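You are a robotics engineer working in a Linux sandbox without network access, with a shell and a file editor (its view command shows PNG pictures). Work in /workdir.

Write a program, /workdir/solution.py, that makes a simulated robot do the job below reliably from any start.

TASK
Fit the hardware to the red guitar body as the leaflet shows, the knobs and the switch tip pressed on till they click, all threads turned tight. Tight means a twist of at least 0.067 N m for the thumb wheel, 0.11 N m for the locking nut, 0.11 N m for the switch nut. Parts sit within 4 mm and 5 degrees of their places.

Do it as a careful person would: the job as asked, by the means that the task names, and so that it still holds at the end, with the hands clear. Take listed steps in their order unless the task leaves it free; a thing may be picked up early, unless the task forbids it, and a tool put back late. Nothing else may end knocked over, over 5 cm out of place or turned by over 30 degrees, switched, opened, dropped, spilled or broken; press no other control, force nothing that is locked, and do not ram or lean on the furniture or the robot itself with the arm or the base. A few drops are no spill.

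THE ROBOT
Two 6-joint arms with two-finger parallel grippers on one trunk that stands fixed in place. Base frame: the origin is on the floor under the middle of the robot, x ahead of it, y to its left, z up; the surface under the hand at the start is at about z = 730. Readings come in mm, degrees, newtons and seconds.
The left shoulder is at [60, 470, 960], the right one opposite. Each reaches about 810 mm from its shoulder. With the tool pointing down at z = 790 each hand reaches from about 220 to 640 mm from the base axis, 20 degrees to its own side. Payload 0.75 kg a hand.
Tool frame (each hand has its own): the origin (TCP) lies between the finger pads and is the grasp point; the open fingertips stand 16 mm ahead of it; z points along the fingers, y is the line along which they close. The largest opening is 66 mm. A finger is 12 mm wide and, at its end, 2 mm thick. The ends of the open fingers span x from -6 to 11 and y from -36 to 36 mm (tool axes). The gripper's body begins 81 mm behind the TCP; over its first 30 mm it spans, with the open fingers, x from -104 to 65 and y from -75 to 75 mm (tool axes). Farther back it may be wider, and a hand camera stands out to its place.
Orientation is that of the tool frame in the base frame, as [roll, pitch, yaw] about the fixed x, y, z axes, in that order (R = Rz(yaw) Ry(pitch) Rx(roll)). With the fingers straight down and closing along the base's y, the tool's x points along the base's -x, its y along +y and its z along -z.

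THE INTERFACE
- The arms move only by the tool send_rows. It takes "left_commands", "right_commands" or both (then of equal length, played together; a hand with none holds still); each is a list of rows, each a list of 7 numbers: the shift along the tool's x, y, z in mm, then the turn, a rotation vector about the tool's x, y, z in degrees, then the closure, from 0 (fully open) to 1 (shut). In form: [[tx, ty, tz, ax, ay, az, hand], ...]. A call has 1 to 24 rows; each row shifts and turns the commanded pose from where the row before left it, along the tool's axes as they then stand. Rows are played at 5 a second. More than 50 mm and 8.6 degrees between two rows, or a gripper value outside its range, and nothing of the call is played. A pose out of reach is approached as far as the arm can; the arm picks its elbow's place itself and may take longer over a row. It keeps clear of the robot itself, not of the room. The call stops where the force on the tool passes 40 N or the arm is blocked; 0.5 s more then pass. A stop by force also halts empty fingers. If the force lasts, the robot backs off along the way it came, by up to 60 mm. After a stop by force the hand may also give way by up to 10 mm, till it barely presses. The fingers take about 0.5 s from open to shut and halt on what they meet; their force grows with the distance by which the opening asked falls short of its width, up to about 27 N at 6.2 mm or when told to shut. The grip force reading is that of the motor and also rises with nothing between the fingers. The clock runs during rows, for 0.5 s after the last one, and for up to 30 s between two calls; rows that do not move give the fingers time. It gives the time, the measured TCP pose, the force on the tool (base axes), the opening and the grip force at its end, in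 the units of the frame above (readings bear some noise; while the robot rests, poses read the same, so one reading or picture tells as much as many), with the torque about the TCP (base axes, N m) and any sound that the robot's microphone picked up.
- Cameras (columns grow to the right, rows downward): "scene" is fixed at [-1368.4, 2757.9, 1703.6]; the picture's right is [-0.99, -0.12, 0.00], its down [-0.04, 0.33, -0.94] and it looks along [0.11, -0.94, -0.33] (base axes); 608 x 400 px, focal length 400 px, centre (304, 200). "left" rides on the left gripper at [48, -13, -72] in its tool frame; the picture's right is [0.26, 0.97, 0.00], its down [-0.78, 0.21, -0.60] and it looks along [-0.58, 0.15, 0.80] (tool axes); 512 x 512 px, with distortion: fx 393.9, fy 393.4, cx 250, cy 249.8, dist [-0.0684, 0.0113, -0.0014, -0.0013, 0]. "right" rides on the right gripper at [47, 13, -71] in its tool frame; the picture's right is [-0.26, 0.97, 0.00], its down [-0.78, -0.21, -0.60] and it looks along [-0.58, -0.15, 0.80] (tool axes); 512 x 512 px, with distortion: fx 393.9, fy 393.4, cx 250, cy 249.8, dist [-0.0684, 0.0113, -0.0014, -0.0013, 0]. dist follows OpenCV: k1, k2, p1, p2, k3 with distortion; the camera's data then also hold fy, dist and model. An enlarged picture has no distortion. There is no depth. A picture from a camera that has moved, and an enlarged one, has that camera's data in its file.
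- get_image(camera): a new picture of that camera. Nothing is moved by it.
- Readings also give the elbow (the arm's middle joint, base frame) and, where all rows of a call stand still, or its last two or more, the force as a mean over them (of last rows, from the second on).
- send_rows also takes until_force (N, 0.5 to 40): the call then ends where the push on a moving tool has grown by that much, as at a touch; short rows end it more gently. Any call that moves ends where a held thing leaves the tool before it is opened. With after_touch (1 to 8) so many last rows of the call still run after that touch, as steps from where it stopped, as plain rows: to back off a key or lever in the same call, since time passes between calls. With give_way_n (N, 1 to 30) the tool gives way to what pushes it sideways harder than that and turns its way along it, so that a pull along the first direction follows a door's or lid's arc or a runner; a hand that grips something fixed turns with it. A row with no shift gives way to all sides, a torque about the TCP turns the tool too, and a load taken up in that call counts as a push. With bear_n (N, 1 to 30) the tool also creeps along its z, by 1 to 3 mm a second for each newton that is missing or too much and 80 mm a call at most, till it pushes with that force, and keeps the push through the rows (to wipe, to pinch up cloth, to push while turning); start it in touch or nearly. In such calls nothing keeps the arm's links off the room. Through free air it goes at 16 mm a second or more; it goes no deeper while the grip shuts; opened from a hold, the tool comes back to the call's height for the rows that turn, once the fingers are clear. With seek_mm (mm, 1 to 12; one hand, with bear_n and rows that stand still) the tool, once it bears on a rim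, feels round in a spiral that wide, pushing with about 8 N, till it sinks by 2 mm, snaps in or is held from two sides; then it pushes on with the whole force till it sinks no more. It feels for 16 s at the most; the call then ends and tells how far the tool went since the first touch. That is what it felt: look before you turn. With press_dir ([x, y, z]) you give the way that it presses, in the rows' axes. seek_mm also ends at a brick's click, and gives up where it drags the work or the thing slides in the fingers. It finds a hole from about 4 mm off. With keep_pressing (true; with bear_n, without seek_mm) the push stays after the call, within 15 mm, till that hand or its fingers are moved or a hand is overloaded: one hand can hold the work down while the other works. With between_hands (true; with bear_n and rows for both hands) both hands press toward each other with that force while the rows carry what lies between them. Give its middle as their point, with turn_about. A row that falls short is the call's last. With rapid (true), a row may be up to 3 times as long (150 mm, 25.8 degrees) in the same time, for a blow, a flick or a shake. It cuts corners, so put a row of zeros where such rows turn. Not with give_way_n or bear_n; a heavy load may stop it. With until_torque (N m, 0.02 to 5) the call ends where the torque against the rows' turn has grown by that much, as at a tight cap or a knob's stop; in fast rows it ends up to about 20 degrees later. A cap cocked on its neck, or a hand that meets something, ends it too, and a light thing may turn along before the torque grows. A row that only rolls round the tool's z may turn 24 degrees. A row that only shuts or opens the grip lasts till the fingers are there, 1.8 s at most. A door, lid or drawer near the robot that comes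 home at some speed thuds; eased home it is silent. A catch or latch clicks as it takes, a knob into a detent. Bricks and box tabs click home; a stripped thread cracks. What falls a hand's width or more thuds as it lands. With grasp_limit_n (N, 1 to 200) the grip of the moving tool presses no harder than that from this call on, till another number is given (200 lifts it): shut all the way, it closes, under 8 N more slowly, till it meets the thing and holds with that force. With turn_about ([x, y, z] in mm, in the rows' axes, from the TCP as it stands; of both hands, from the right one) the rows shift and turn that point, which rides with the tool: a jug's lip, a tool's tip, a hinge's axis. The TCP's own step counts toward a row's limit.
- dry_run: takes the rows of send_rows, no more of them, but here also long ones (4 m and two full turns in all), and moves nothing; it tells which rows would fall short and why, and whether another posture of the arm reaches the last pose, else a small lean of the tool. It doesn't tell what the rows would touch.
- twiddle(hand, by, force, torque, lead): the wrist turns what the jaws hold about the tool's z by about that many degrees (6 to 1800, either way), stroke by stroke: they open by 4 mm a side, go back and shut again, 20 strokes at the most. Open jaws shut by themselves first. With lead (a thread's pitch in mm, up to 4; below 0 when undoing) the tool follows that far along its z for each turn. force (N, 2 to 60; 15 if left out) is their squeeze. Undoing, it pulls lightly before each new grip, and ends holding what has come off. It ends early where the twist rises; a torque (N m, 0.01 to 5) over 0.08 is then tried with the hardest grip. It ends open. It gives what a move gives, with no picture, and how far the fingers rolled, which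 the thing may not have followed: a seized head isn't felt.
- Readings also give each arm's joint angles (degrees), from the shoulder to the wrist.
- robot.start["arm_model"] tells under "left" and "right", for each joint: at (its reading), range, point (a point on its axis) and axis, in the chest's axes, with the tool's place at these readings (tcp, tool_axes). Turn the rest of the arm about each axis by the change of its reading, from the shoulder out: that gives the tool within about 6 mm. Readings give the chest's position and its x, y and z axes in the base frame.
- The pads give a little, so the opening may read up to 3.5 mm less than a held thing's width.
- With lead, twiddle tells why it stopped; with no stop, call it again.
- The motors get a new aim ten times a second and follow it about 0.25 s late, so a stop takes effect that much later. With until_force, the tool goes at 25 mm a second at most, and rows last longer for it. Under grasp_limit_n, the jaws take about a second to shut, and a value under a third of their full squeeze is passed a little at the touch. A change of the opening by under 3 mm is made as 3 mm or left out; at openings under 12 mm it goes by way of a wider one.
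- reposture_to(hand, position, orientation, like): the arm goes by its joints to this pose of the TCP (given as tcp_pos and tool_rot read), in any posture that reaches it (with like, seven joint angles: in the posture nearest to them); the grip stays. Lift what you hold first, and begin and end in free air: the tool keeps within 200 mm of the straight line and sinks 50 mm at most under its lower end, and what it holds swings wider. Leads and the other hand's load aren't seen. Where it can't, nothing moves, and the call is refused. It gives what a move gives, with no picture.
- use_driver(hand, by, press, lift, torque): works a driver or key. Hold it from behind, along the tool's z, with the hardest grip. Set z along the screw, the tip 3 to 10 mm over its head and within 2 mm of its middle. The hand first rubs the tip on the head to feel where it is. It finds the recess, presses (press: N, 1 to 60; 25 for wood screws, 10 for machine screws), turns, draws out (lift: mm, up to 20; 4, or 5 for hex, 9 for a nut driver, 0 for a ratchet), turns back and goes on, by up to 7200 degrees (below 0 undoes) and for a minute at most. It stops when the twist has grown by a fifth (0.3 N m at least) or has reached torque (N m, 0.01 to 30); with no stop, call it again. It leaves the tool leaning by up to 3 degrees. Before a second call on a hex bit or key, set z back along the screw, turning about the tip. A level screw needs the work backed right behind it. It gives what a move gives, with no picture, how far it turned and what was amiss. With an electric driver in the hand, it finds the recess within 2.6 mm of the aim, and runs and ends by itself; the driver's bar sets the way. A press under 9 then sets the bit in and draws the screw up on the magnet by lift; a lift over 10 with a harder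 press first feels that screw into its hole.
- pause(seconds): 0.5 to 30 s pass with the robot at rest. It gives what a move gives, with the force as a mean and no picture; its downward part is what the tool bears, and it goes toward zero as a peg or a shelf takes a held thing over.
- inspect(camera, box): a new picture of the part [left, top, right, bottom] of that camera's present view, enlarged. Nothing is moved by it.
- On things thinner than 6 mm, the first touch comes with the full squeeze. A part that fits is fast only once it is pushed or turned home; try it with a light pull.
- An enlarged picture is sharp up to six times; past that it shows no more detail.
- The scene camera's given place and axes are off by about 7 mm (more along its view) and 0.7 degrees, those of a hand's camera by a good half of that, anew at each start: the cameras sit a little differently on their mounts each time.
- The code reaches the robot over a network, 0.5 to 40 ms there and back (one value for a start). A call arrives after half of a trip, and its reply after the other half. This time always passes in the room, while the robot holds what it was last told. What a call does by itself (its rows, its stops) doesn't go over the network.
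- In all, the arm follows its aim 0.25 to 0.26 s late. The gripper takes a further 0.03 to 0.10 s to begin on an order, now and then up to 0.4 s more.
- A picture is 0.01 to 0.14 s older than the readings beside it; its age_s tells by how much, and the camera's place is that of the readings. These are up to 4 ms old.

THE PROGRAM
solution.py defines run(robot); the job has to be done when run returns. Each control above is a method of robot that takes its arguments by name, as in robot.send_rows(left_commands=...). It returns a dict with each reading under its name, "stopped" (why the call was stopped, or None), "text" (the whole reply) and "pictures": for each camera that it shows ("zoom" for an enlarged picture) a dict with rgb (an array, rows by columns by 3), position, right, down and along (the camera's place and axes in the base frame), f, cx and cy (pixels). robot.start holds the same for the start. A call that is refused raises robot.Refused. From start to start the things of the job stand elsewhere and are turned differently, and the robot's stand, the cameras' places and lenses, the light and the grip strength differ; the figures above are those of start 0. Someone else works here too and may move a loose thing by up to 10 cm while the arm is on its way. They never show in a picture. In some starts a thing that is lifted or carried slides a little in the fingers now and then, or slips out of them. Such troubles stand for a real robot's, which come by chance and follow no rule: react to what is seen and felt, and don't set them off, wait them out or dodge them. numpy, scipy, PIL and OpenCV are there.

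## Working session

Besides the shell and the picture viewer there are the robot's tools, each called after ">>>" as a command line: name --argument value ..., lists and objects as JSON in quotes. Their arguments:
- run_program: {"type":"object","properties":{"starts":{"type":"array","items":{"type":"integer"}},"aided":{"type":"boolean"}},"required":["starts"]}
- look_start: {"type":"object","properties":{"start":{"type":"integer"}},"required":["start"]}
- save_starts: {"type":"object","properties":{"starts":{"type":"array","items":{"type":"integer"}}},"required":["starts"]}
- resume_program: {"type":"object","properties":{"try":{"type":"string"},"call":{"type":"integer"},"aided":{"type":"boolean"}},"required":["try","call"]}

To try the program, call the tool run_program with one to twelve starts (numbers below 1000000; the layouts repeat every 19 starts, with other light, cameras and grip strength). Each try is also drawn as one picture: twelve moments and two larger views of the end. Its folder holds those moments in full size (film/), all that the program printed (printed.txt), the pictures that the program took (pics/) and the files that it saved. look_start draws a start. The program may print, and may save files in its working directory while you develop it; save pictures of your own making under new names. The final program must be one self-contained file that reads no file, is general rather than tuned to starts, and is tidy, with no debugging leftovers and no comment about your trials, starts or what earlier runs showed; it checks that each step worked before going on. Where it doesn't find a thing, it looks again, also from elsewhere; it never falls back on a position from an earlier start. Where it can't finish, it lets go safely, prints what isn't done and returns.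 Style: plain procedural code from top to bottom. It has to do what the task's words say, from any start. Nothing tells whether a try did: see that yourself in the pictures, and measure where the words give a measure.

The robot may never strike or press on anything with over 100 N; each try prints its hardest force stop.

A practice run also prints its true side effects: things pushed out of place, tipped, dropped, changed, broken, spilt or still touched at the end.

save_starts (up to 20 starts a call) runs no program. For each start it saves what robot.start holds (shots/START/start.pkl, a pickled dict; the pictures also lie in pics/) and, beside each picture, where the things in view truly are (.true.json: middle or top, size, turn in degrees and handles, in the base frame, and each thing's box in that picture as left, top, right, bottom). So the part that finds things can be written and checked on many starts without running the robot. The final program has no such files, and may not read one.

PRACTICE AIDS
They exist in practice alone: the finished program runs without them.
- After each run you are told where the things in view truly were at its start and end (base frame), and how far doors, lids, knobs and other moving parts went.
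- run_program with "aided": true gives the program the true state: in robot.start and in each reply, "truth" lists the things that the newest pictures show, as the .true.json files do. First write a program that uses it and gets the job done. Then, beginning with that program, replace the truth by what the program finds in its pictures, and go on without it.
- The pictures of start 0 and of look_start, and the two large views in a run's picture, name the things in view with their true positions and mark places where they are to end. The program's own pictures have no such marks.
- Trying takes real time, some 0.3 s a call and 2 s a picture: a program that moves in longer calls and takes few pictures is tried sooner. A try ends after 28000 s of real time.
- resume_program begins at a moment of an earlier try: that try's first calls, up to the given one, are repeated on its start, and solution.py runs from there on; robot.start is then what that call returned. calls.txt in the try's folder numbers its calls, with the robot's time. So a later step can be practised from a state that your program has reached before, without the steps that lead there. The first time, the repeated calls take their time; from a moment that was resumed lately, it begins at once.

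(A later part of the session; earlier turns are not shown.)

```bash
cd /workdir; ls; ls dev dev/src runs; wc -l dev/src/*; cat dev/build.sh
```

```text
__pycache__
dev
pics
runs
shots
solution.py
start0
dev:
ba.py
base0.py
build.sh
dist.npy
fba.py
gba.pkl
gba.py
gba2.pkl
gtop.png
kin.py
layouts.pkl
mont.py
nba.py
o1.py
o2.py
o3.py
o4.py
o5.py
o6.py
off.py
outline0.npy
outline1.npy
src
t1.py
t2.py
t3.py
t4.py
t5.py
t6.py
t7.py
t8.py
t9.py
vis0.py
x1.py
x2.py
x3.py
x4.py
x5.py
x6.py

dev/src:
a_core.py
b_models.py
c_arm.py
d_find.py
e_body.py
z_dev.py

runs:
002_start1
003_start0
004_start0
005_start0
006_start1
007_start1
008_start3
009_start3
010_start3
011_start3
012_start3
013_start3
014_start3
015_start3
016_start3
017_start3
018_start3
019_start2
020_start4
020_start5
020_start6
021_start6
  291 dev/src/a_core.py
  178 dev/src/b_models.py
  287 dev/src/c_arm.py
   15 dev/src/d_find.py
   67 dev/src/e_body.py
   54 dev/src/z_dev.py
  892 total
#!/bin/bash
# build.sh [experiment.py [checkpoint.pkl]] ; with "final" the plain program
cd /workdir/dev
if [ "$1" = final ]; then cat src/[a-y]_*.py > ../solution.py; exit; fi
cat src/[a-z]_*.py > ../solution.py
if [ -n "$2" ]; then python3 -c "
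import base64,sys,pickle,zlib;b=open('$2','rb').read();print('BLOB=__import__(\"zlib\").decompress(__import__(\"base64\").b64decode(\"'+base64.b64encode(zlib.compress(b)).decode()+'\"))');print('call',pickle.loads(b)[3],file=sys.stderr)" >> ../solution.py; fi
cat $1 >> ../solution.py
python3 -m pyflakes ../solution.py 2>/dev/null | grep -v "redefin\|imported but"; python3 -m py_compile ../solution.py
```

```bash
cd /workdir/dev; cat src/a_core.py src/b_models.py
```

```text
"""Fits the hardware to the red guitar body in the order of the leaflet.

Poses are 4 x 4 matrices in mm.  A thing's frame has its origin under its middle and x along
its length; the body's frame lies on its top, between the bridge posts, with y toward the tail.
"""
import cv2
import numpy as np
from scipy.optimize import least_squares
from scipy.spatial.transform import Rotation

inv = np.linalg.inv
norm = np.linalg.norm

HANDS = ("left", "right")
SHOULDER = {"left": np.array([60.0, 470.0]), "right": np.array([60.0, -470.0])}
FULL_OPENING = 66.0
FINGER_END = 15.6
BENCH_Z, BOARD_Z, BODY_Z = 730.0, 739.0, 778.0


# ------------------------------------------------------------------ poses

def spin(vector):
    return Rotation.from_rotvec(vector, degrees=True).as_matrix()


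def frame(rotation, place):
    pose = np.eye(4)
    pose[:3, :3], pose[:3, 3] = rotation, place
    return pose


def level(x, y, z, yaw=0.0):
    return frame(spin([0, 0, yaw]), [x, y, z])


def nudge(pose, step):
    """The pose after a turn (degrees) and a shift (mm) in its own axes."""
    return pose @ frame(spin(step[:3]), step[3:])


def difference(a, b):
    """The step that nudges a onto b."""
    d = inv(a) @ b
    return np.r_[Rotation.from_matrix(d[:3, :3]).as_rotvec(degrees=True), d[:3, 3]]


def shifted(pose, offset):
    return frame(pose[:3, :3], pose[:3, 3] + offset)


def raised(pose, height):
    return shifted(pose, [0, 0, height])


def apply(pose, points):
    return np.asarray(points, float) @ pose[:3, :3].T + pose[:3, 3]


def heading(pose):
    return np.degrees(np.arctan2(pose[1, 0], pose[0, 0]))


def wrap(angle, period=360.0):
    return (angle + period / 2) % period - period / 2


def pointing(point, yaw, lean=0.0, depth=0.0):
    """Tool pose with the spot `depth` ahead of the TCP at `point`.

    The fingers point down and lean toward `yaw`; the camera is on the other side.
    """
    rotation = spin([0, 0, yaw]) @ spin([0, -lean, 0]) @ np.diag([-1.0, 1.0, -1.0])
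    return frame(rotation, np.asarray(point, float) - depth * rotation[:, 2])


# ------------------------------------------------------------------ edge models
# A model is a table with one row for each edge point: place, tangent, outward direction and the
# colour by which the inside exceeds the outside (zero where any contrast will do).

ANY = np.zeros(3)
BRIGHT = np.array([1.0, 1.0, 1.0]) / 3
PALE = np.array([0.0, 0.5, 0.5])
RED = np.array([1.0, 0.0, 0.0])
BLUE = np.array([0.0, 0.0, 1.0])


def edge_rows(points, tangent, outward, colour):
    return np.hstack([np.broadcast_to(v, points.shape) for v in (points, tangent, outward, colour)])


def circle(x, y, z, radius, colour, count=24):
    a = (np.arange(count) + 0.5) * 2 * np.pi / count
    out = np.c_[np.cos(a), np.sin(a), 0 * a]
    return edge_rows([x, y, z] + radius * out, np.cross([0, 0, 1], out), out, colour)


def segment(a, b, outward, colour, count):
    a, b = np.asarray(a, float), np.asarray(b, float)
    t = (np.arange(count)[:, None] + 0.5) / count
    return edge_rows(a + t * (b - a), (b - a) / norm(b - a), np.asarray(outward, float), colour)


def polygon(corners, z, colour, pitch):
    """Edges of a level polygon whose corners run anticlockwise."""
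    corners = np.c_[corners, np.full(len(corners), z)]
    sides = np.roll(corners, -1, 0) - corners
    return np.vstack([segment(a, a + d, np.array([d[1], -d[0], 0]) / norm(d), colour,
                              max(2, int(norm(d) / pitch))) for a, d in zip(corners, sides)])


def rectangle(half_x, half_y, z, colour, pitch=3.0, y=0.0, corner=0.0):
    rows = polygon([[-half_x, y - half_y], [half_x, y - half_y], [half_x, y + half_y],
                    [-half_x, y + half_y]], z, colour, pitch)
    return rows[(np.abs(rows[:, 0]) < half_x - corner) | (np.abs(rows[:, 1] - y) < half_y - corner)
                | (corner == 0)]


def flanks(eye, x, y, radius, low, high, colour, count):
    """The two sides of an upright cylinder as the eye sees them."""
    toward = eye[:2] - [x, y]
    swing = np.arccos(min(radius / norm(toward), 1.0))
    rows = []
    for a in np.arctan2(toward[1], toward[0]) + np.array([-swing, swing]):
        out = np.array([np.cos(a), np.sin(a), 0])
        foot = [x, y, 0] + radius * out
        rows.append(segment(foot + [0, 0, low], foot + [0, 0, high], out, colour, count))
    return np.vstack(rows)


def clear_of(rows, eye, x, y, radius, low, high):
    """The rows that neither hide behind an upright cylinder nor stand in front of it."""
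    ray = rows[:, :3] - eye
    fall = np.minimum(ray[:, 2], -1e-6)
    start = eye[:2] - [x, y]
    t = -(ray[:, :2] @ start) / np.maximum((ray[:, :2] ** 2).sum(1), 1e-9)
    t = np.clip(t, (high - eye[2]) / fall, (low - eye[2]) / fall)
    return rows[norm(start + t[:, None] * ray[:, :2], axis=1) > radius]


def far_side(rows, eye, least=0.0):
    """The rows whose outside faces away from the eye."""
    away = rows[:, :2] - eye[:2]
    return rows[(rows[:, 6:8] * away).sum(1) > least * norm(away, axis=1)]


def hollow(rows):
    """The same edges around a hole."""
    return rows * np.repeat([1, 1, -1, 1], 3)


def skyline(rows, eye, low):
    """The outline of an upright prism: its top edge behind, its lower edge in front."""
    rows = rows.copy()
    rows[(rows[:, 6:8] * (eye[:2] - rows[:, :2])).sum(1) > 0, 2] = low
    return rows


def turned_outline(eye, profile, colour):
    """The outline of a convex round thing, given as (radius, height) pairs."""
    points = np.vstack([circle(0, 0, z, radius, colour, 36)[:, :3] for radius, z in profile])
    cast = (points[:, :2] - eye[:2]) / (eye[2] - points[:, 2:])
    ring = points[cv2.convexHull(np.float32(cast), returnPoints=False)[:, 0]]
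    middle = points.mean(0)
    return np.vstack([segment(a, b, (a + b) / 2 - middle, colour, int(norm(b - a) / 1.5) + 1)
                      for a, b in zip(ring, np.roll(ring, -1, 0))])


# ------------------------------------------------------------------ finding models in pictures

def project(view, camera, points):
    """Pixels of the points for a camera pose given in the points' frame."""
    p = (points - camera[:3, 3]) @ camera[:3, :3]
    depth = np.maximum(p[..., 2], 1e-3)
    x, y = p[..., 0] / depth, p[..., 1] / depth
    k1, k2, p1, p2, k3 = view["dist"]
    r2 = np.minimum(x * x + y * y, 2.0)
    k = 1 + r2 * (k1 + r2 * (k2 + r2 * k3))
    u = x * k + 2 * p1 * x * y + p2 * (r2 + 2 * x * x)
    v = y * k + p1 * (r2 + 2 * y * y) + 2 * p2 * x * y
    return np.stack([view["cx"] + view["f"] * u, view["cy"] + view["fy"] * v], -1)


def in_sight(view, camera, points):
    p = (points - camera[:3, 3]) @ camera[:3, :3]
    pixels = project(view, camera, points)
    ok = (np.abs(p[..., :2]).max(-1) < p[..., 2]) & (pixels > 4).all(-1) & (pixels < 507).all(-1)
    at = np.clip(pixels, 0, 511).astype(int)
    return ok & (view["mask"][at[..., 1], at[..., 0]] == 0)


def sample(image, pixels):
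    pixels = np.clip(pixels, -1e4, 1e4).astype(np.float32)
    return cv2.remap(image, pixels[..., 0], pixels[..., 1], cv2.INTER_LINEAR,
                     borderMode=cv2.BORDER_REPLICATE)


def edge_normals(view, camera, rows):
    pixels = project(view, camera, rows[:, :3])
    along = project(view, camera, rows[:, :3] + 0.1 * rows[:, 3:6]) - pixels
    out = project(view, camera, rows[:, :3] + 0.1 * rows[:, 6:9]) - pixels
    normals = along[:, ::-1] * [1, -1] / (norm(along, axis=1)[:, None] + 1e-12)
    return pixels, normals * np.where((normals * out).sum(1) < 0, -1, 1)[:, None]


def nearest_edges(view, rows, pixels, normals, reach):
    """For each row the offset along its normal to the best edge, and whether there is one."""
    steps = np.arange(-reach - 1, reach + 1.01, 0.5)
    profile = sample(view["image"], pixels[:, None] + steps[None, :, None] * normals[:, None])
    fall = profile[:, :-2] - profile[:, 2:]
    colour = rows[:, None, 9:]
    fall = np.where(colour.any(-1), (fall * colour).sum(-1), np.sqrt((fall ** 2).mean(-1)))
    steps, middle = steps[2:-2], fall[:, 1:-1]
    peaks = (middle >= fall[:, :-2]) & (middle > fall[:, 2:]) & (middle > 3.0)
    merit = np.where(peaks, middle * np.exp(-0.5 * (steps / reach) ** 2), 0)
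    i, j = np.arange(len(rows)), merit.argmax(1)
    a, b, c = fall[i, j], fall[i, j + 1], fall[i, j + 2]
    offsets = steps[j] + 0.5 * np.clip(0.5 * (a - c) / np.minimum(a - 2 * b + c, -1e-6), -1, 1)
    return offsets, merit[i, j] > 0


def fit(view, model, guess, spread, reaches=(7, 5, 3, 2, 2)):
    """Moves a model onto the picture's edges; `spread` is how far off the guess may be.

    Gives the pose, its information matrix, the count of rows in sight and the share that match.
    """
    pose, prior = guess, np.diag(1 / np.asarray(spread, float) ** 2)
    for reach in reaches:
        camera = inv(pose) @ view["camera"]
        rows = model(camera[:3, 3])
        rows = rows[in_sight(view, camera, rows[:, :3])]
        if len(rows) < 6:
            return {"pose": guess, "information": np.zeros((6, 6)), "count": 0, "share": 0.0}
        pixels, normals = edge_normals(view, camera, rows)
        offsets, found = nearest_edges(view, rows, pixels, normals, reach)
        goals = pixels + offsets[:, None] * normals

        def misses(at):
            return ((project(view, inv(at) @ view["camera"], rows[:, :3]) - goals) * normals).sum(1)

        for _ in range(3):
            miss = misses(pose)
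            slope = np.array([misses(nudge(pose, 0.01 * e)) - miss for e in np.eye(6)]).T / 0.01
            weight = found / (1 + (miss / (0.3 * reach)) ** 2)
            information = (slope.T * weight) @ slope
            pull = slope.T @ (weight * miss) + prior @ difference(guess, pose)
            pose = nudge(pose, -np.linalg.solve(information + prior, pull))
    share = np.mean(found & (np.abs(misses(pose)) < 1.2))
    return {"pose": pose, "information": information, "count": len(rows), "share": share}


def scan(view, rows, around, reach, turns, cell, keep=1):
    """Slides and turns a flat model over the plane of `around`; gives the best (score, pose)s."""
    height = np.median(rows[:, 2])
    margin = int(norm(rows[:, :2], axis=1).max() / cell) + 2
    span = int(reach / cell)
    ticks = np.arange(-span - margin, span + margin + 0.6, 0.5) * cell - cell / 4
    grid = np.stack([*np.meshgrid(ticks, ticks, indexing="ij"), np.full([len(ticks)] * 2, height)], -1)
    camera = inv(around) @ view["camera"]
    blur = max(0.3, 0.3 * cell * view["f"] / norm(camera[:3, 3]))
    top = sample(cv2.GaussianBlur(view["image"], (0, 0), blur), project(view, camera, grid))
    size = (len(ticks) // 2,) * 2
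    top = cv2.GaussianBlur(cv2.resize(top, size, interpolation=cv2.INTER_AREA), (0, 0), 0.6)
    seen = cv2.resize(np.float32(in_sight(view, camera, grid)), size, interpolation=cv2.INTER_AREA)
    seen = cv2.erode(np.float32(seen > 0.99), np.ones((3, 3)))
    slope = [cv2.Sobel(top, -1, 0, 1) / 8, cv2.Sobel(top, -1, 1, 0) / 8]
    scale = seen / (np.sqrt((slope[0] ** 2 + slope[1] ** 2).mean(-1)) + 4)
    maps, best = {}, []
    for turn in turns:
        turned = spin([0, 0, turn])[:2, :2]
        cells = np.round(rows[:, :2] @ turned.T / cell).astype(int) + margin
        ways = np.round((np.degrees(np.arctan2(rows[:, 7], rows[:, 6])) + turn) / 15).astype(int) % 24
        score = np.zeros((2 * span + 1,) * 2, np.float32)
        for (i, j), way, colour in zip(cells, ways, rows[:, 9:]):
            key = (way, *colour)
            if key not in maps:
                a = np.radians(15 * way)
                fall = -(slope[0] * np.cos(a) + slope[1] * np.sin(a))
                across = np.sqrt(((slope[1] * np.cos(a) - slope[0] * np.sin(a)) ** 2).mean(-1))
                fall = fall @ colour if colour.any() else np.sqrt((fall ** 2).mean(-1))
                maps[key] = np.float32((fall - 0.7 * across) * scale)
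            score += maps[key][i:i + 2 * span + 1, j:j + 2 * span + 1]
        for _ in range(keep):
            i, j = np.unravel_index(score.argmax(), score.shape)
            best.append((score[i, j] / len(rows), (i - span) * cell, (j - span) * cell, turn))
            cv2.circle(score, (int(j), int(i)), int(8 / cell), -1e6, -1)
    chosen = []
    for found in sorted(best, reverse=True):
        if all(np.hypot(found[1] - c[1], found[2] - c[2]) > 8 for c in chosen):
            chosen.append(found)
    return [(score, around @ level(x, y, 0, turn)) for score, x, y, turn in chosen[:keep]]


# ------------------------------------------------------------------ the things of the job

POSTS = [(-37, 0), (37, 0)]
STUDS = [(-41, 46), (41, 46)]
POTS = [(-92, 12), (-128, 52), (-84, 88), (-116, 126)]
CAVITIES = [(0, -44), (0, -136)]
SWITCH = (-82, -111)
BODY_OUTLINE = np.array([
    (0, 176.7), (-24.9, 174.9), (-54.8, 171.6), (-79.6, 166.7), (-102, 159), (-124.8, 144.7),
    (-142.4, 124.6), (-153.6, 99.9), (-157.8, 75), (-156.6, 49.9), (-150.3, 24.5), (-137.6, -0.9),
    (-124.3, -25.9), (-114.2, -47.8), (-110.3, -67.5), (-114, -89.8), (-121.4, -114.6),
    (-127.5, -139.9), (-130.1, -165), (-126.7, -190.2), (-118.4, -208.8), (-106.1, -217.8),
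    (-95.8, -212.7), (-87.6, -195.2), (-76.3, -178.2), (-60, -166.9), (-45.5, -172.5),
    (-36.5, -189.8), (-35, -218), (34.1, -220.6), (40.7, -201.7), (55, -192.2), (69.4, -196.8),
    (83.4, -218.2), (95.3, -240.7), (108.5, -248.4), (120.3, -240.5), (128.9, -219.9),
    (132.7, -190), (129.8, -160), (122.6, -130.1), (113.2, -100.1), (108.9, -75), (113, -50.3),
    (123.4, -25.2), (136, 0.5), (147.6, 25.5), (154, 50.1), (155.9, 75), (150.7, 99.6),
    (138.8, 123.3), (121.1, 141.6), (98.7, 157.4), (76.9, 166.2), (52.4, 172.8), (25, 175.9)])


def finger_edges(eye, opening):
    rows = []
    for side in (-1, 1):
        y = side * opening / 2
        if side * (y - eye[1]) > 3:
            front, back = np.array([8.3, y, 15.5]), np.array([-1.6, y, 15.6])
            inner = np.array([-19.6, y + side * 4.96, -34.4])
            corner, outer = front + [0, side * 1.6, 0], np.array([18.4, y + side * 23.5, -34.5])
            rows += [segment(back + 0.08 * (inner - back), inner, [-1, -side, 0], -BRIGHT, 20),
                     segment(0.9 * front + 0.1 * back, 0.1 * front + 0.9 * back, [0, -side, 1], -BRIGHT, 12),
                     segment(corner + 0.05 * (outer - corner), corner + 0.7 * (outer - corner),
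                             [1, 0, 1], -BRIGHT, 20)]
    return np.vstack(rows)


def finger_corners(opening, side):
    y = opening / 2
    corners = [(x, y + dy, z) for xs, dys, z in (((-1.6, 8.3), (0, 2), 15.6), ((-19.6, 18.4), (0, 24), -34),
                                                 ((-26, 27), (0, 45), -52)) for x in xs for dy in dys]
    return np.array(corners) * [1, side, 1]


def screw_edges(eye, x, y, flange, flange_z, radius, top):
    shank = np.vstack([flanks(eye, x, y, radius, flange_z, top, PALE, 10),
                       far_side(circle(x, y, top, radius, PALE, 16), eye, 0.2)])
    return np.vstack([clear_of(circle(x, y, flange_z, flange, PALE), eye, x, y, radius + 0.6, flange_z, top + 1),
                      clear_of(shank, eye, x, y, flange + 0.8, flange_z, flange_z)])


def pot_edges(eye, x, y):
    a = np.radians(60 * np.arange(6))
    nut = polygon(np.c_[x + 6.6 * np.cos(a), y + 6.6 * np.sin(a)], 2, PALE, 1.6)
    return np.vstack([clear_of(nut, eye, x, y, 3.6, 2, 16),
                      clear_of(circle(x, y, 14.9, 2.95, PALE, 16), eye, x, y, 6.9, 2, 2)])


def switch_edges(eye, bare):
    x, y = SWITCH
    rows = [clear_of(circle(x, y, 26.1, 1.7, PALE, 12), eye, x, y, 6.3 if bare else 10.5, 0, 10)]
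    if bare:
        rows += [flanks(eye, x, y, 6, 1, 7, PALE, 5),
                 clear_of(far_side(circle(x, y, 10.7, 5.15, PALE), eye), eye, x, y, 2.6, 10, 28)]
    return np.vstack(rows)


def body_outline():
    along = np.roll(BODY_OUTLINE, -1, 0) - np.roll(BODY_OUTLINE, 1, 0)
    along = np.c_[along, np.zeros(len(along))] / norm(along, axis=1)[:, None]
    rows = edge_rows(np.c_[BODY_OUTLINE, np.zeros(len(along))], along, np.cross(along, [0, 0, 1]), ANY)
    return rows[(np.abs(rows[:, 0]) > 40) | (rows[:, 1] > 0)]


def body_edges(eye):
    """The edges of the body as it now is, with the parts that have been fitted."""
    taken = [part["spot"] for part in PARTS if part["fitted"]]
    rows = [body_outline()]
    rows += [rectangle(43, 20, 0, -RED, 4, y) for x, y in CAVITIES if (x, y) not in taken]
    rows += [screw_edges(eye, x, y, 5, 4.4, 2.5, 20) for x, y in POSTS if (x, y) not in taken]
    rows += [screw_edges(eye, x, y, 6.5, 3.4, 3, 23) for x, y in STUDS if (0, 46) not in taken]
    rows += [pot_edges(eye, x, y) for x, y in POTS if (x, y) not in taken]
    rows += [switch_edges(eye, SWITCH not in taken)]
    return np.vstack(rows)


def wheel_edges(eye):
    return np.vstack([circle(0, 0, 5, 9.3, ANY, 36), circle(0, 0, 5, 2.75, -BRIGHT, 12)])


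def locking_nut_edges(eye):
    return circle(0, 0, 12, 8.55, BLUE, 36)


def washer_edges(eye):
    return np.vstack([skyline(circle(0, 0, 2.3, 17.5, BLUE, 40), eye, 0.4), circle(0, 0, 2.3, 6.4, -BLUE, 16)])


def switch_nut_edges(eye):
    return np.vstack([circle(0, 0, 8.1, 9.65, ANY, 30), circle(0, 0, 8.1, 6.1, -BLUE, 20)])


def knob_edges(eye):
    return np.vstack([turned_outline(eye, [(12.8, 0), (12.9, 12.5), (12, 15.6)], ANY),
                      circle(0, 0, 15.6, 12, ANY, 30)])


def tip_edges(eye):
    return turned_outline(eye, [(4.7, 0), (5.4, 14), (4.6, 17.5), (1.8, 20.3)], BLUE)


def ring_edges(eye):
    return np.vstack([skyline(rectangle(47, 23.4, 7.2, BLUE, 3, corner=3), eye, 0.2),
                      skyline(hollow(rectangle(35.5, 19.6, 7.2, BLUE, 3, corner=2)), eye, 0.2)])


def pole_edges(colour):
    return np.vstack([circle(10.2 * (i - 2.5), y, 25, 2.45, colour, 8) for i in range(6) for y in (-9.6, 9.6)])


def open_pickup_edges(eye):
    return np.vstack([pole_edges(BRIGHT), far_side(rectangle(34.6, 19, 24.6, ANY, 3, corner=7), eye, -0.1)])


def covered_pickup_edges(eye):
    return np.vstack([pole_edges(-BRIGHT), rectangle(34.4, 18.7, 24.4, ANY, 3, corner=3)])


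def bridge_edges(eye):
    return np.vstack([circle(x, 0, 9, 3.1, -BRIGHT, 18) for x in (-37, 37)] + [rectangle(43.3, 6.5, 9, ANY)])


def tailpiece_edges(eye):
    return np.vstack([circle(x, 0, 11, 3.6, -BRIGHT, 18) for x in (-41, 41)] + [rectangle(51, 9.5, 11, ANY)])


def board_edges(eye):
    rows = [rectangle(150, 110, 0, ANY, 6)]
    for part in PARTS:
        if part["slot"] is not None and part["kind"] != "switch tip" and not part["taken"]:
            rows.append(KINDS[part["kind"]]["edges"](eye - part["slot"]))
            rows[-1][:, :3] += part["slot"]
    return np.vstack(rows)


# size: length, width and height; grip: how far the fingertips stay over the part's underside
KINDS = {
    "thumb wheel": {"edges": wheel_edges, "size": (19, 19, 5), "grip": -1.5},
    "bridge": {"edges": bridge_edges, "size": (87, 13, 12), "grip": 2.5},
    "tailpiece": {"edges": tailpiece_edges, "size": (102, 19, 15), "grip": 3.0},
    "locking nut": {"edges": locking_nut_edges, "size": (17, 17, 13.5), "grip": 5.5},
    "open-coil pickup": {"edges": open_pickup_edges, "size": (84, 38, 25), "grip": 16.0},
    "covered pickup": {"edges": covered_pickup_edges, "size": (84, 38, 25), "grip": 16.0},
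    "switch washer": {"edges": washer_edges, "size": (35, 35, 2), "grip": -2.5},
    "pickup ring": {"edges": ring_edges, "size": (94, 47, 7), "grip": 0.5},
    "switch nut": {"edges": switch_nut_edges, "size": (20, 20, 8), "grip": 1.5},
    "volume knob": {"edges": knob_edges, "size": (26, 26, 16), "grip": 4.0},
    "tone knob": {"edges": knob_edges, "size": (26, 26, 16), "grip": 4.0},
    "switch tip": {"edges": tip_edges, "size": (11, 11, 20), "grip": 7.0},
}

# In the leaflet's order: kind, its spot on the body, its slot on the parts board (None: on the bench).
STEPS = [
    ("thumb wheel", POSTS[1], (-60, 84, 8)), ("thumb wheel", POSTS[0], (-60, 28, 8)),
    ("bridge", (0, 0), None), ("tailpiece", (0, 46), None),
    ("locking nut", STUDS[1], (-60, -28, 0)), ("locking nut", STUDS[0], (-60, -84, 0)),
    ("open-coil pickup", CAVITIES[0], None), ("covered pickup", CAVITIES[1], None),
    ("switch washer", SWITCH, (0, 70, 8)),
    ("pickup ring", CAVITIES[0], (90, 50, 7)), ("pickup ring", CAVITIES[1], (90, -50, 7)),
    ("switch nut", SWITCH, (0, 0, 8)),
    ("volume knob", POTS[0], (-120, 84, 0)), ("volume knob", POTS[1], (-120, -28, 0)),
    ("tone knob", POTS[2], (-120, 28, 0)), ("tone knob", POTS[3], (-120, -84, 0)),
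    ("switch tip", SWITCH, (0, -65, 0)),
]

PARTS = []
ARMS = {}
WORLD = {}
```

```bash
cd /workdir/dev; cat src/c_arm.py src/d_find.py src/e_body.py
```

```text
# ------------------------------------------------------------------ arm model

# How far the readings may be off (degrees): five joint zeros, three sags, and the tool's own axes.
ERROR_SPREAD = np.array([0.6, 0.8, 0.8, 0.6, 0.8, 0.5, 0.5, 0.5, 0.3, 0.3, 4.0])


def chain(hand, joints):
    """Tool pose, Jacobian (base axes, per degree) and axis points for six joint angles."""
    model = ARMS[hand]["model"]
    pose, axes, points = frame(np.eye(3), WORLD["chest"]), [], []
    for i, angle in zip((0, 1, 3, 4, 5, 6), joints):
        axis, point = np.array(model["axis"][i]) / norm(model["axis"][i]), np.array(model["point"][i])
        axes.append(pose[:3, :3] @ axis)
        points.append(apply(pose, point))
        turn = spin(axis * (angle - model["at"][i]))
        pose = pose @ frame(turn, point - turn @ point)
    pose = pose @ frame(np.array(model["tool_axes"]).T, model["tcp"])
    axes, points = np.array(axes), np.array(points)
    return pose, np.hstack([axes, np.radians(np.cross(axes, pose[:3, 3] - points))]).T, points


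def read_joints(hand):
    return np.array(WORLD["reply"][hand + "_joint angles"])[[0, 1, 3, 4, 5, 6]]


def read_pose(hand):
    reply = WORLD["reply"]
    rotation = Rotation.from_euler("xyz", reply[hand + "_tool_rot"], degrees=True).as_matrix()
    return frame(rotation, reply[hand + "_tcp_pos"])


def joints_for(hand, pose):
    joints = read_joints(hand)
    for _ in range(12):
        at, jacobian, _ = chain(hand, joints)
        miss = (difference(at, pose).reshape(2, 3) @ at[:3, :3].T).ravel()
        step = np.linalg.solve(jacobian.T @ jacobian + 0.01 * np.eye(6), jacobian.T @ miss)
        joints = joints + step * min(1, 20 / (np.abs(step).max() + 1e-9))
    return joints


def error_basis(hand, joints):
    """What each of the arm's first eight errors does to the tool, in the tool's axes."""
    pose, jacobian, points = chain(hand, joints)
    jacobian = np.kron(np.eye(2), pose[:3, :3].T) @ jacobian
    out = norm(np.vstack([points, pose[:3, 3]])[:, :2] - SHOULDER[hand], axis=1)
    levers = [(out[4] - out[1]) / 500, (out[4] - out[2]) / 300, (out[6] - out[4]) / 200]
    return np.hstack([jacobian[:, :5], jacobian[:, [1, 2, 4]] * levers])


def correction(basis, errors):
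    return nudge(np.eye(4), basis @ errors[:8]) @ frame(spin(errors[8:]), np.zeros(3))


def tool_pose(hand):
    """Where the tool truly is, as far as the pictures have shown."""
    return read_pose(hand) @ correction(error_basis(hand, read_joints(hand)), ARMS[hand]["errors"])


def as_read(hand, pose):
    """The reading at which the tool truly stands at the pose."""
    return pose @ inv(correction(error_basis(hand, joints_for(hand, pose)), ARMS[hand]["errors"]))


def stretch(hand, pose):
    """Distance from the shoulder to the wrist; the arm is straight at 606."""
    return norm(apply(pose, [0, 0, -200]) - [*SHOULDER[hand], 960])


def within_reach(hand, pose, most=592.0):
    while stretch(hand, pose) > most:
        inward = SHOULDER[hand] - apply(pose, [0, 0, -200])[:2]
        pose = shifted(pose, [*(2 * inward / norm(inward)), 0])
    return pose


def outward(hand, point):
    """The yaw that points from the shoulder to the point."""
    d = np.asarray(point)[:2] - SHOULDER[hand]
    return np.degrees(np.arctan2(d[1], d[0]))


# ------------------------------------------------------------------ moving

def call(control, **arguments):
    WORLD["reply"] = getattr(WORLD["robot"], control)(**arguments)
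    return WORLD["reply"]


def line(start, end, step=40.0, turn=7.5):
    d = difference(start, end)
    count = max(1, int(np.ceil(max(norm(d[3:]) / step, norm(d[:3]) / turn))))
    return [nudge(start, d * i / count) for i in range(1, count + 1)]


def play(paths, **options):
    """Sends paths of equal length, one for each hand; tells whether they ran to their end."""
    for first in range(0, len(next(iter(paths.values()))), 24):
        commands = {}
        for hand, path in paths.items():
            arm, rows = ARMS[hand], []
            for pose in path[first:first + 24]:
                d = difference(arm["aim"], pose)
                rows.append([*map(float, d[3:]), *map(float, d[:3]), float(1 - arm["opening"] / FULL_OPENING)])
                arm["aim"] = pose
            commands[hand + "_commands"] = rows
        reply = call("send_rows", **commands, **options)
        if reply["stopped"] or any("out of reach" in key for key in reply):
            for hand in paths:
                ARMS[hand]["aim"] = read_pose(hand)
            return False
    return True


def through(hand, poses, step=40.0):
    """The path in straight lines through true poses."""
    path = [ARMS[hand]["aim"]]
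    for pose in poses:
        path += line(path[-1], as_read(hand, pose), step)
    return path[1:]


def set_opening(hand, opening, **options):
    ARMS[hand]["opening"] = float(np.clip(opening, 0, FULL_OPENING))
    play({hand: [ARMS[hand]["aim"]]}, **options)


def lower(hand, pose, before=(), rise=30.0, **options):
    """Comes down on a pose, always in the same way, so that the joints' friction acts alike.

    The reading is then taken as the commanded pose, so a second stroke makes up for the first one's lag.
    """
    side = spin([0, 0, outward(hand, pose[:3, 3])]) @ [0, 7, 0]
    top = within_reach(hand, shifted(raised(pose, rise), side), 601)
    path = through(hand, [*before, top, raised(pose, 0.5 * rise)])
    path += line(path[-1], as_read(hand, pose), 0.26 * rise)
    done = play({hand: path + path[-1:]}, **options)
    ARMS[hand]["aim"] = read_pose(hand)
    return done


def settle(hand, pose, tolerance, rise=30.0, strokes=5):
    for _ in range(strokes):
        lower(hand, pose, rise=rise)
        miss = difference(pose, tool_pose(hand))
        if norm(miss[3:5]) < tolerance and abs(miss[5]) < 2 * tolerance and norm(miss[:3]) < 1.5:
            return True
    return False


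def travel(hand, pose, height=885.0):
    """Goes up, across and down to a pose."""
    here = tool_pose(hand)
    way = []
    if norm(here[:2, 3] - pose[:2, 3]) > 30:
        way = [within_reach(hand, raised(p, max(0, height - p[2, 3])), 598) for p in (here, raised(pose, 30))]
    return lower(hand, pose, way)


def rise(hand, height, step=20.0):
    """Lifts the tool straight up; it trails its command by up to 20 mm."""
    aim = ARMS[hand]["aim"]
    return play({hand: line(aim, within_reach(hand, raised(aim, height), 602), step)})


# ------------------------------------------------------------------ looking

def cover(view, points):
    """Masks out the convex thing with these corners."""
    ahead = (points - view["camera"][:3, 3]) @ view["camera"][:3, 2] > 3
    pixels = np.int32(np.clip(project(view, view["camera"], points[ahead]), -5000, 5000))
    hull = cv2.convexHull(pixels)
    cv2.fillConvexPoly(view["mask"], hull, 1)
    cv2.polylines(view["mask"], [hull], True, 1, 9)


def look(hand, fingers_too=False):
    arm = ARMS[hand]
    picture = WORLD["robot"].get_image(camera=hand)["pictures"][hand]
    view = {key: picture[key] for key in ("f", "fy", "cx", "cy", "dist")}
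    view.update(hand=hand, read=read_pose(hand), basis=error_basis(hand, read_joints(hand)),
                tool=tool_pose(hand), opening=WORLD["reply"][hand + "_opening"],
                image=cv2.GaussianBlur(np.float32(picture["rgb"]), (0, 0), 0.8),
                mask=np.zeros((512, 512), np.uint8))
    view["camera"] = view["tool"] @ arm["mount"]
    if not fingers_too:
        for side in (-1, 1):
            cover(view, apply(view["tool"], finger_corners(view["opening"], side)))
    return view


def find_fingers(view):
    """The pose of the true camera mount's error, from the fingers' edges."""
    mount = ARMS[view["hand"]]["mount"]
    rows = finger_edges(mount[:3, 3], view["opening"])
    rows[:, :3] = apply(inv(mount), rows[:, :3])
    rows[:, 3:9] = (rows[:, 3:9].reshape(-1, 3) @ mount[:3, :3]).reshape(-1, 6)
    view = {**view, "camera": np.eye(4)}
    normals = edge_normals(view, np.eye(4), rows)[1]
    light = np.log(view["image"].max(-1) + 15)
    shifts = np.mgrid[-12:13, -12:13, -27:28:3].reshape(3, -1).T
    pixels = project(view, np.eye(4), rows[:, :3] + shifts[:, None])
    score = sum(np.clip(sample(light, pixels + gap * normals) - sample(light, pixels - gap * normals), 0, 0.7)
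                for gap in (3, 6)).mean(1)
    guess = frame(np.eye(3), shifts[score.argmax()])
    return fit(view, lambda eye: rows, guess, [0.3, 0.3, 0.3, 20, 20, 20], (9, 6, 4, 3, 2, 2))


def calibrate_camera(hand):
    """Finds where the camera sits on the hand; tells whether the fingers were seen well."""
    information, pull, good = np.diag([11.0, 11, 11, 0.01, 0.01, 0.01]), np.zeros(6), 0
    for opening in (34, 48, 66):
        set_opening(hand, opening)
        found = find_fingers(look(hand, fingers_too=True))
        if found["share"] > 0.7:
            information = information + found["information"]
            pull += (found["information"] + np.diag([11.0, 11, 11, 0, 0, 0])) @ difference(np.eye(4), found["pose"])
            good += 1
    if good >= 2:
        ARMS[hand]["mount"] = ARMS[hand]["mount"] @ inv(nudge(np.eye(4), np.linalg.solve(information, pull)))
    return good >= 2


def calibrate_arms():
    """Fits the arms' errors and the big things' poses to all that has been seen of them."""
    sightings, stands = WORLD["sightings"], WORLD["stands"]
    count = len(ERROR_SPREAD)

    def unpack(x):
        errors = dict(zip(HANDS, x[:2 * count].reshape(2, count)))
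        return errors, [nudge(s["pose"], d) for s, d in zip(stands, x[2 * count:].reshape(-1, 6))]

    def misses(x):
        errors, poses = unpack(x)
        out = [errors[hand] / ERROR_SPREAD for hand in HANDS]
        for stand, pose in zip(stands, poses):
            out.append([*(pose[:2, 2] / np.radians(stand["tilt"])), (pose[2, 3] - stand["z"]) / (5 * stand["tilt"])])
        for s in sightings:
            seen = s["read"] @ correction(s["basis"], errors[s["hand"]]) @ s["in_tool"]
            out.append(s["weight"] @ difference(seen, poses[s["stand"]]))
        return np.concatenate(out)

    start = np.r_[ARMS["left"]["errors"], ARMS["right"]["errors"], np.zeros(6 * len(stands))]
    errors, poses = unpack(least_squares(misses, start, loss="soft_l1", f_scale=2, max_nfev=8).x)
    for hand in HANDS:
        ARMS[hand]["errors"] = errors[hand]
    for stand, pose in zip(stands, poses):
        stand["pose"] = pose


def note_sighting(view, name, found):
    """Files a good view of the body or the board; a thing that has moved begins a new stand."""
    thing = WORLD[name]
    if thing["stand"] is None:
        thing["stand"] = len(WORLD["stands"])
        WORLD["stands"].append({"pose": found["pose"], "z": thing["z"], "tilt": thing["tilt"]})
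    doubt = inv(found["information"] + 1e-4 * np.eye(6)) + np.diag([0.05] * 3 + [0.25] * 3) ** 2
    WORLD["sightings"].append({"hand": view["hand"], "read": view["read"], "basis": view["basis"],
                               "in_tool": inv(view["tool"]) @ found["pose"], "stand": thing["stand"],
                               "weight": np.linalg.cholesky(inv(doubt)).T})
    calibrate_arms()
    thing["pose"] = WORLD["stands"][thing["stand"]]["pose"]


def viewpoint(hand, point, distance, yaw, lean=0.0):
    """A tool pose from which the point lies between the open fingers in the picture."""
    pose = pointing(point, yaw, lean)
    ray = np.array([-0.42, 0, 0.91])
    return within_reach(hand, pose @ frame(np.eye(3), -np.array([47, 0, -71]) - distance * ray), 585)


def begin(robot):
    start = robot.start
    WORLD.clear()
    WORLD.update(robot=robot, reply=start, chest=np.array(start["chest position"], float), sightings=[], stands=[],
                 body={"edges": body_edges, "z": BODY_Z, "tilt": 0.15, "stand": None, "pose": None},
                 board={"edges": board_edges, "z": BOARD_Z, "tilt": 0.15, "stand": None, "pose": None})
    PARTS[:] = [{"kind": kind, "spot": spot, "slot": slot and np.array(slot, float), "pose": None,
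                 "taken": False, "fitted": False} for kind, spot, slot in STEPS]
    for hand in HANDS:
        picture = start["pictures"][hand]
        axes = Rotation.from_matrix(np.array([picture["right"], picture["down"], picture["along"]]).T).as_matrix()
        ARMS[hand] = {"model": start["arm_model"][hand], "errors": np.zeros(len(ERROR_SPREAD)),
                      "mount": inv(read_pose(hand)) @ frame(axes, picture["position"]),
                      "aim": read_pose(hand), "opening": FULL_OPENING, "holds": None}


# ------------------------------------------------------------------ finding the body and the board

def sight(view, name, around, reach, turns):
    """Searches a view for the body or the board; gives the fit, or None."""
    edges = WORLD[name]["edges"]
    rows = edges(apply(inv(around), view["camera"][:3, 3]))
    rows = rows[rows[:, 2] < 5] if name == "body" else rows[rows[:, 2] > 8][::2]
    best = None
    for _, guess in scan(view, rows, around, reach, turns, 2.5, 3):
        found = fit(view, edges, guess, [1.5, 1.5, 4, 10, 10, 6], (12, 9, 7, 5, 4, 3, 2, 2))
        if found["count"] > 90 and found["share"] > 0.62 and (best is None or found["share"] > best["share"]):
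            best = found
    return best


# ------------------------------------------------------------------ sliding the body

def unit(angle):
    return np.array([np.cos(np.radians(angle)), np.sin(np.radians(angle)), 0])


def least_lean(hand, points, yaw, depth, lean=0.0, most=580.0):
    """The lean that the arm's reach asks for at these points."""
    while lean < 46 and max(stretch(hand, pointing(p, yaw, lean, depth)) for p in points) > most:
        lean += 1
    return lean


def look_at_body(hand, reach=60):
    """Finds the body anew after it has been moved."""
    body = WORLD["body"]
    body["stand"], body["tilt"] = None, 1.5
    around = level(*body["pose"][:2, 3], BODY_Z, heading(body["pose"]))
    for spot, distance, swing in (((-30, -10), 260, 0), ((-40, 30), 300, 35), ((-20, -40), 300, -35)):
        point = apply(around, [*spot, 0])
        travel(hand, viewpoint(hand, point, distance, outward(hand, point) + swing, 10))
        view = look(hand)
        found = sight(view, "body", around, reach, range(-30, 31, 3))
        if found:
            note_sighting(view, "body", found)
            return True
        reach = 130
    return False


def shove(hand, spot, way, goal):
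    """Sets the closed fingers before a wall of the body and takes that spot to its place in the goal pose.

    `way` is the wall's inward direction in the body's frame.  The arm gives way under the body's
    friction, sideways most of all, so the aim leads the tool.
    """
    body, arm = WORLD["body"], ARMS[hand]
    start, end = (apply(pose, [*spot, -9.5]) for pose in (body["pose"], goal))
    way, pulling = unit(heading(body["pose"]) + way), abs(wrap(way)) > 90
    yaw = heading(goal) + 10

    def tool_at(point):
        lean = least_lean(hand, [point], yaw, FINGER_END, -8 if pulling else 20, 585)
        return pointing(point, yaw, lean, FINGER_END) @ level(-8.3 if pulling else 1.6, 0, 0), lean

    entry = tool_at(start - 9 * way)[0]
    arm["opening"] = 0
    travel(hand, raised(entry, 45))
    settle(hand, raised(entry, 16), 2.0, 20)
    lower(hand, entry, rise=16)
    count, lead = int(norm(end - start) / 25) + 1, np.zeros(3)
    for i in range(count + 1):
        pose, lean = tool_at(start + (end - start) * i / count)
        side = unit(outward(hand, pose[:3, 3]) + 90)
        give = 2.6e-4 * norm(pose[:2, 3] - SHOULDER[hand]) ** 2 * ((end - start) @ side) / norm(end - start) * side
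        give[2] = -0.45 * (lean + 8) if pulling else 11
        ahead = (lead + give) * min(1, 62 / norm(lead + give)) * (i > 0)
        if not play({hand: through(hand, [shifted(pose, ahead)], 7)}):
            break
        lead += 0.5 * (pose - tool_pose(hand))[:3, 3] * (i > 0)
        dlog("      ", lean, (tool_pose(hand) - pose)[:3, 3], difference(pose, tool_pose(hand))[:3], "lag", (arm["aim"] - read_pose(hand))[:3, 3])
    body["pose"] = shifted(goal, (tool_pose(hand) - tool_at(end)[0])[:3, 3])
    back = shifted(read_pose(hand), -8 * way + [0, 0, 4])
    play({hand: line(arm["aim"], back, 20) + line(back, within_reach(hand, raised(back, 80), 600), 20)})
    arm["opening"] = FULL_OPENING
```

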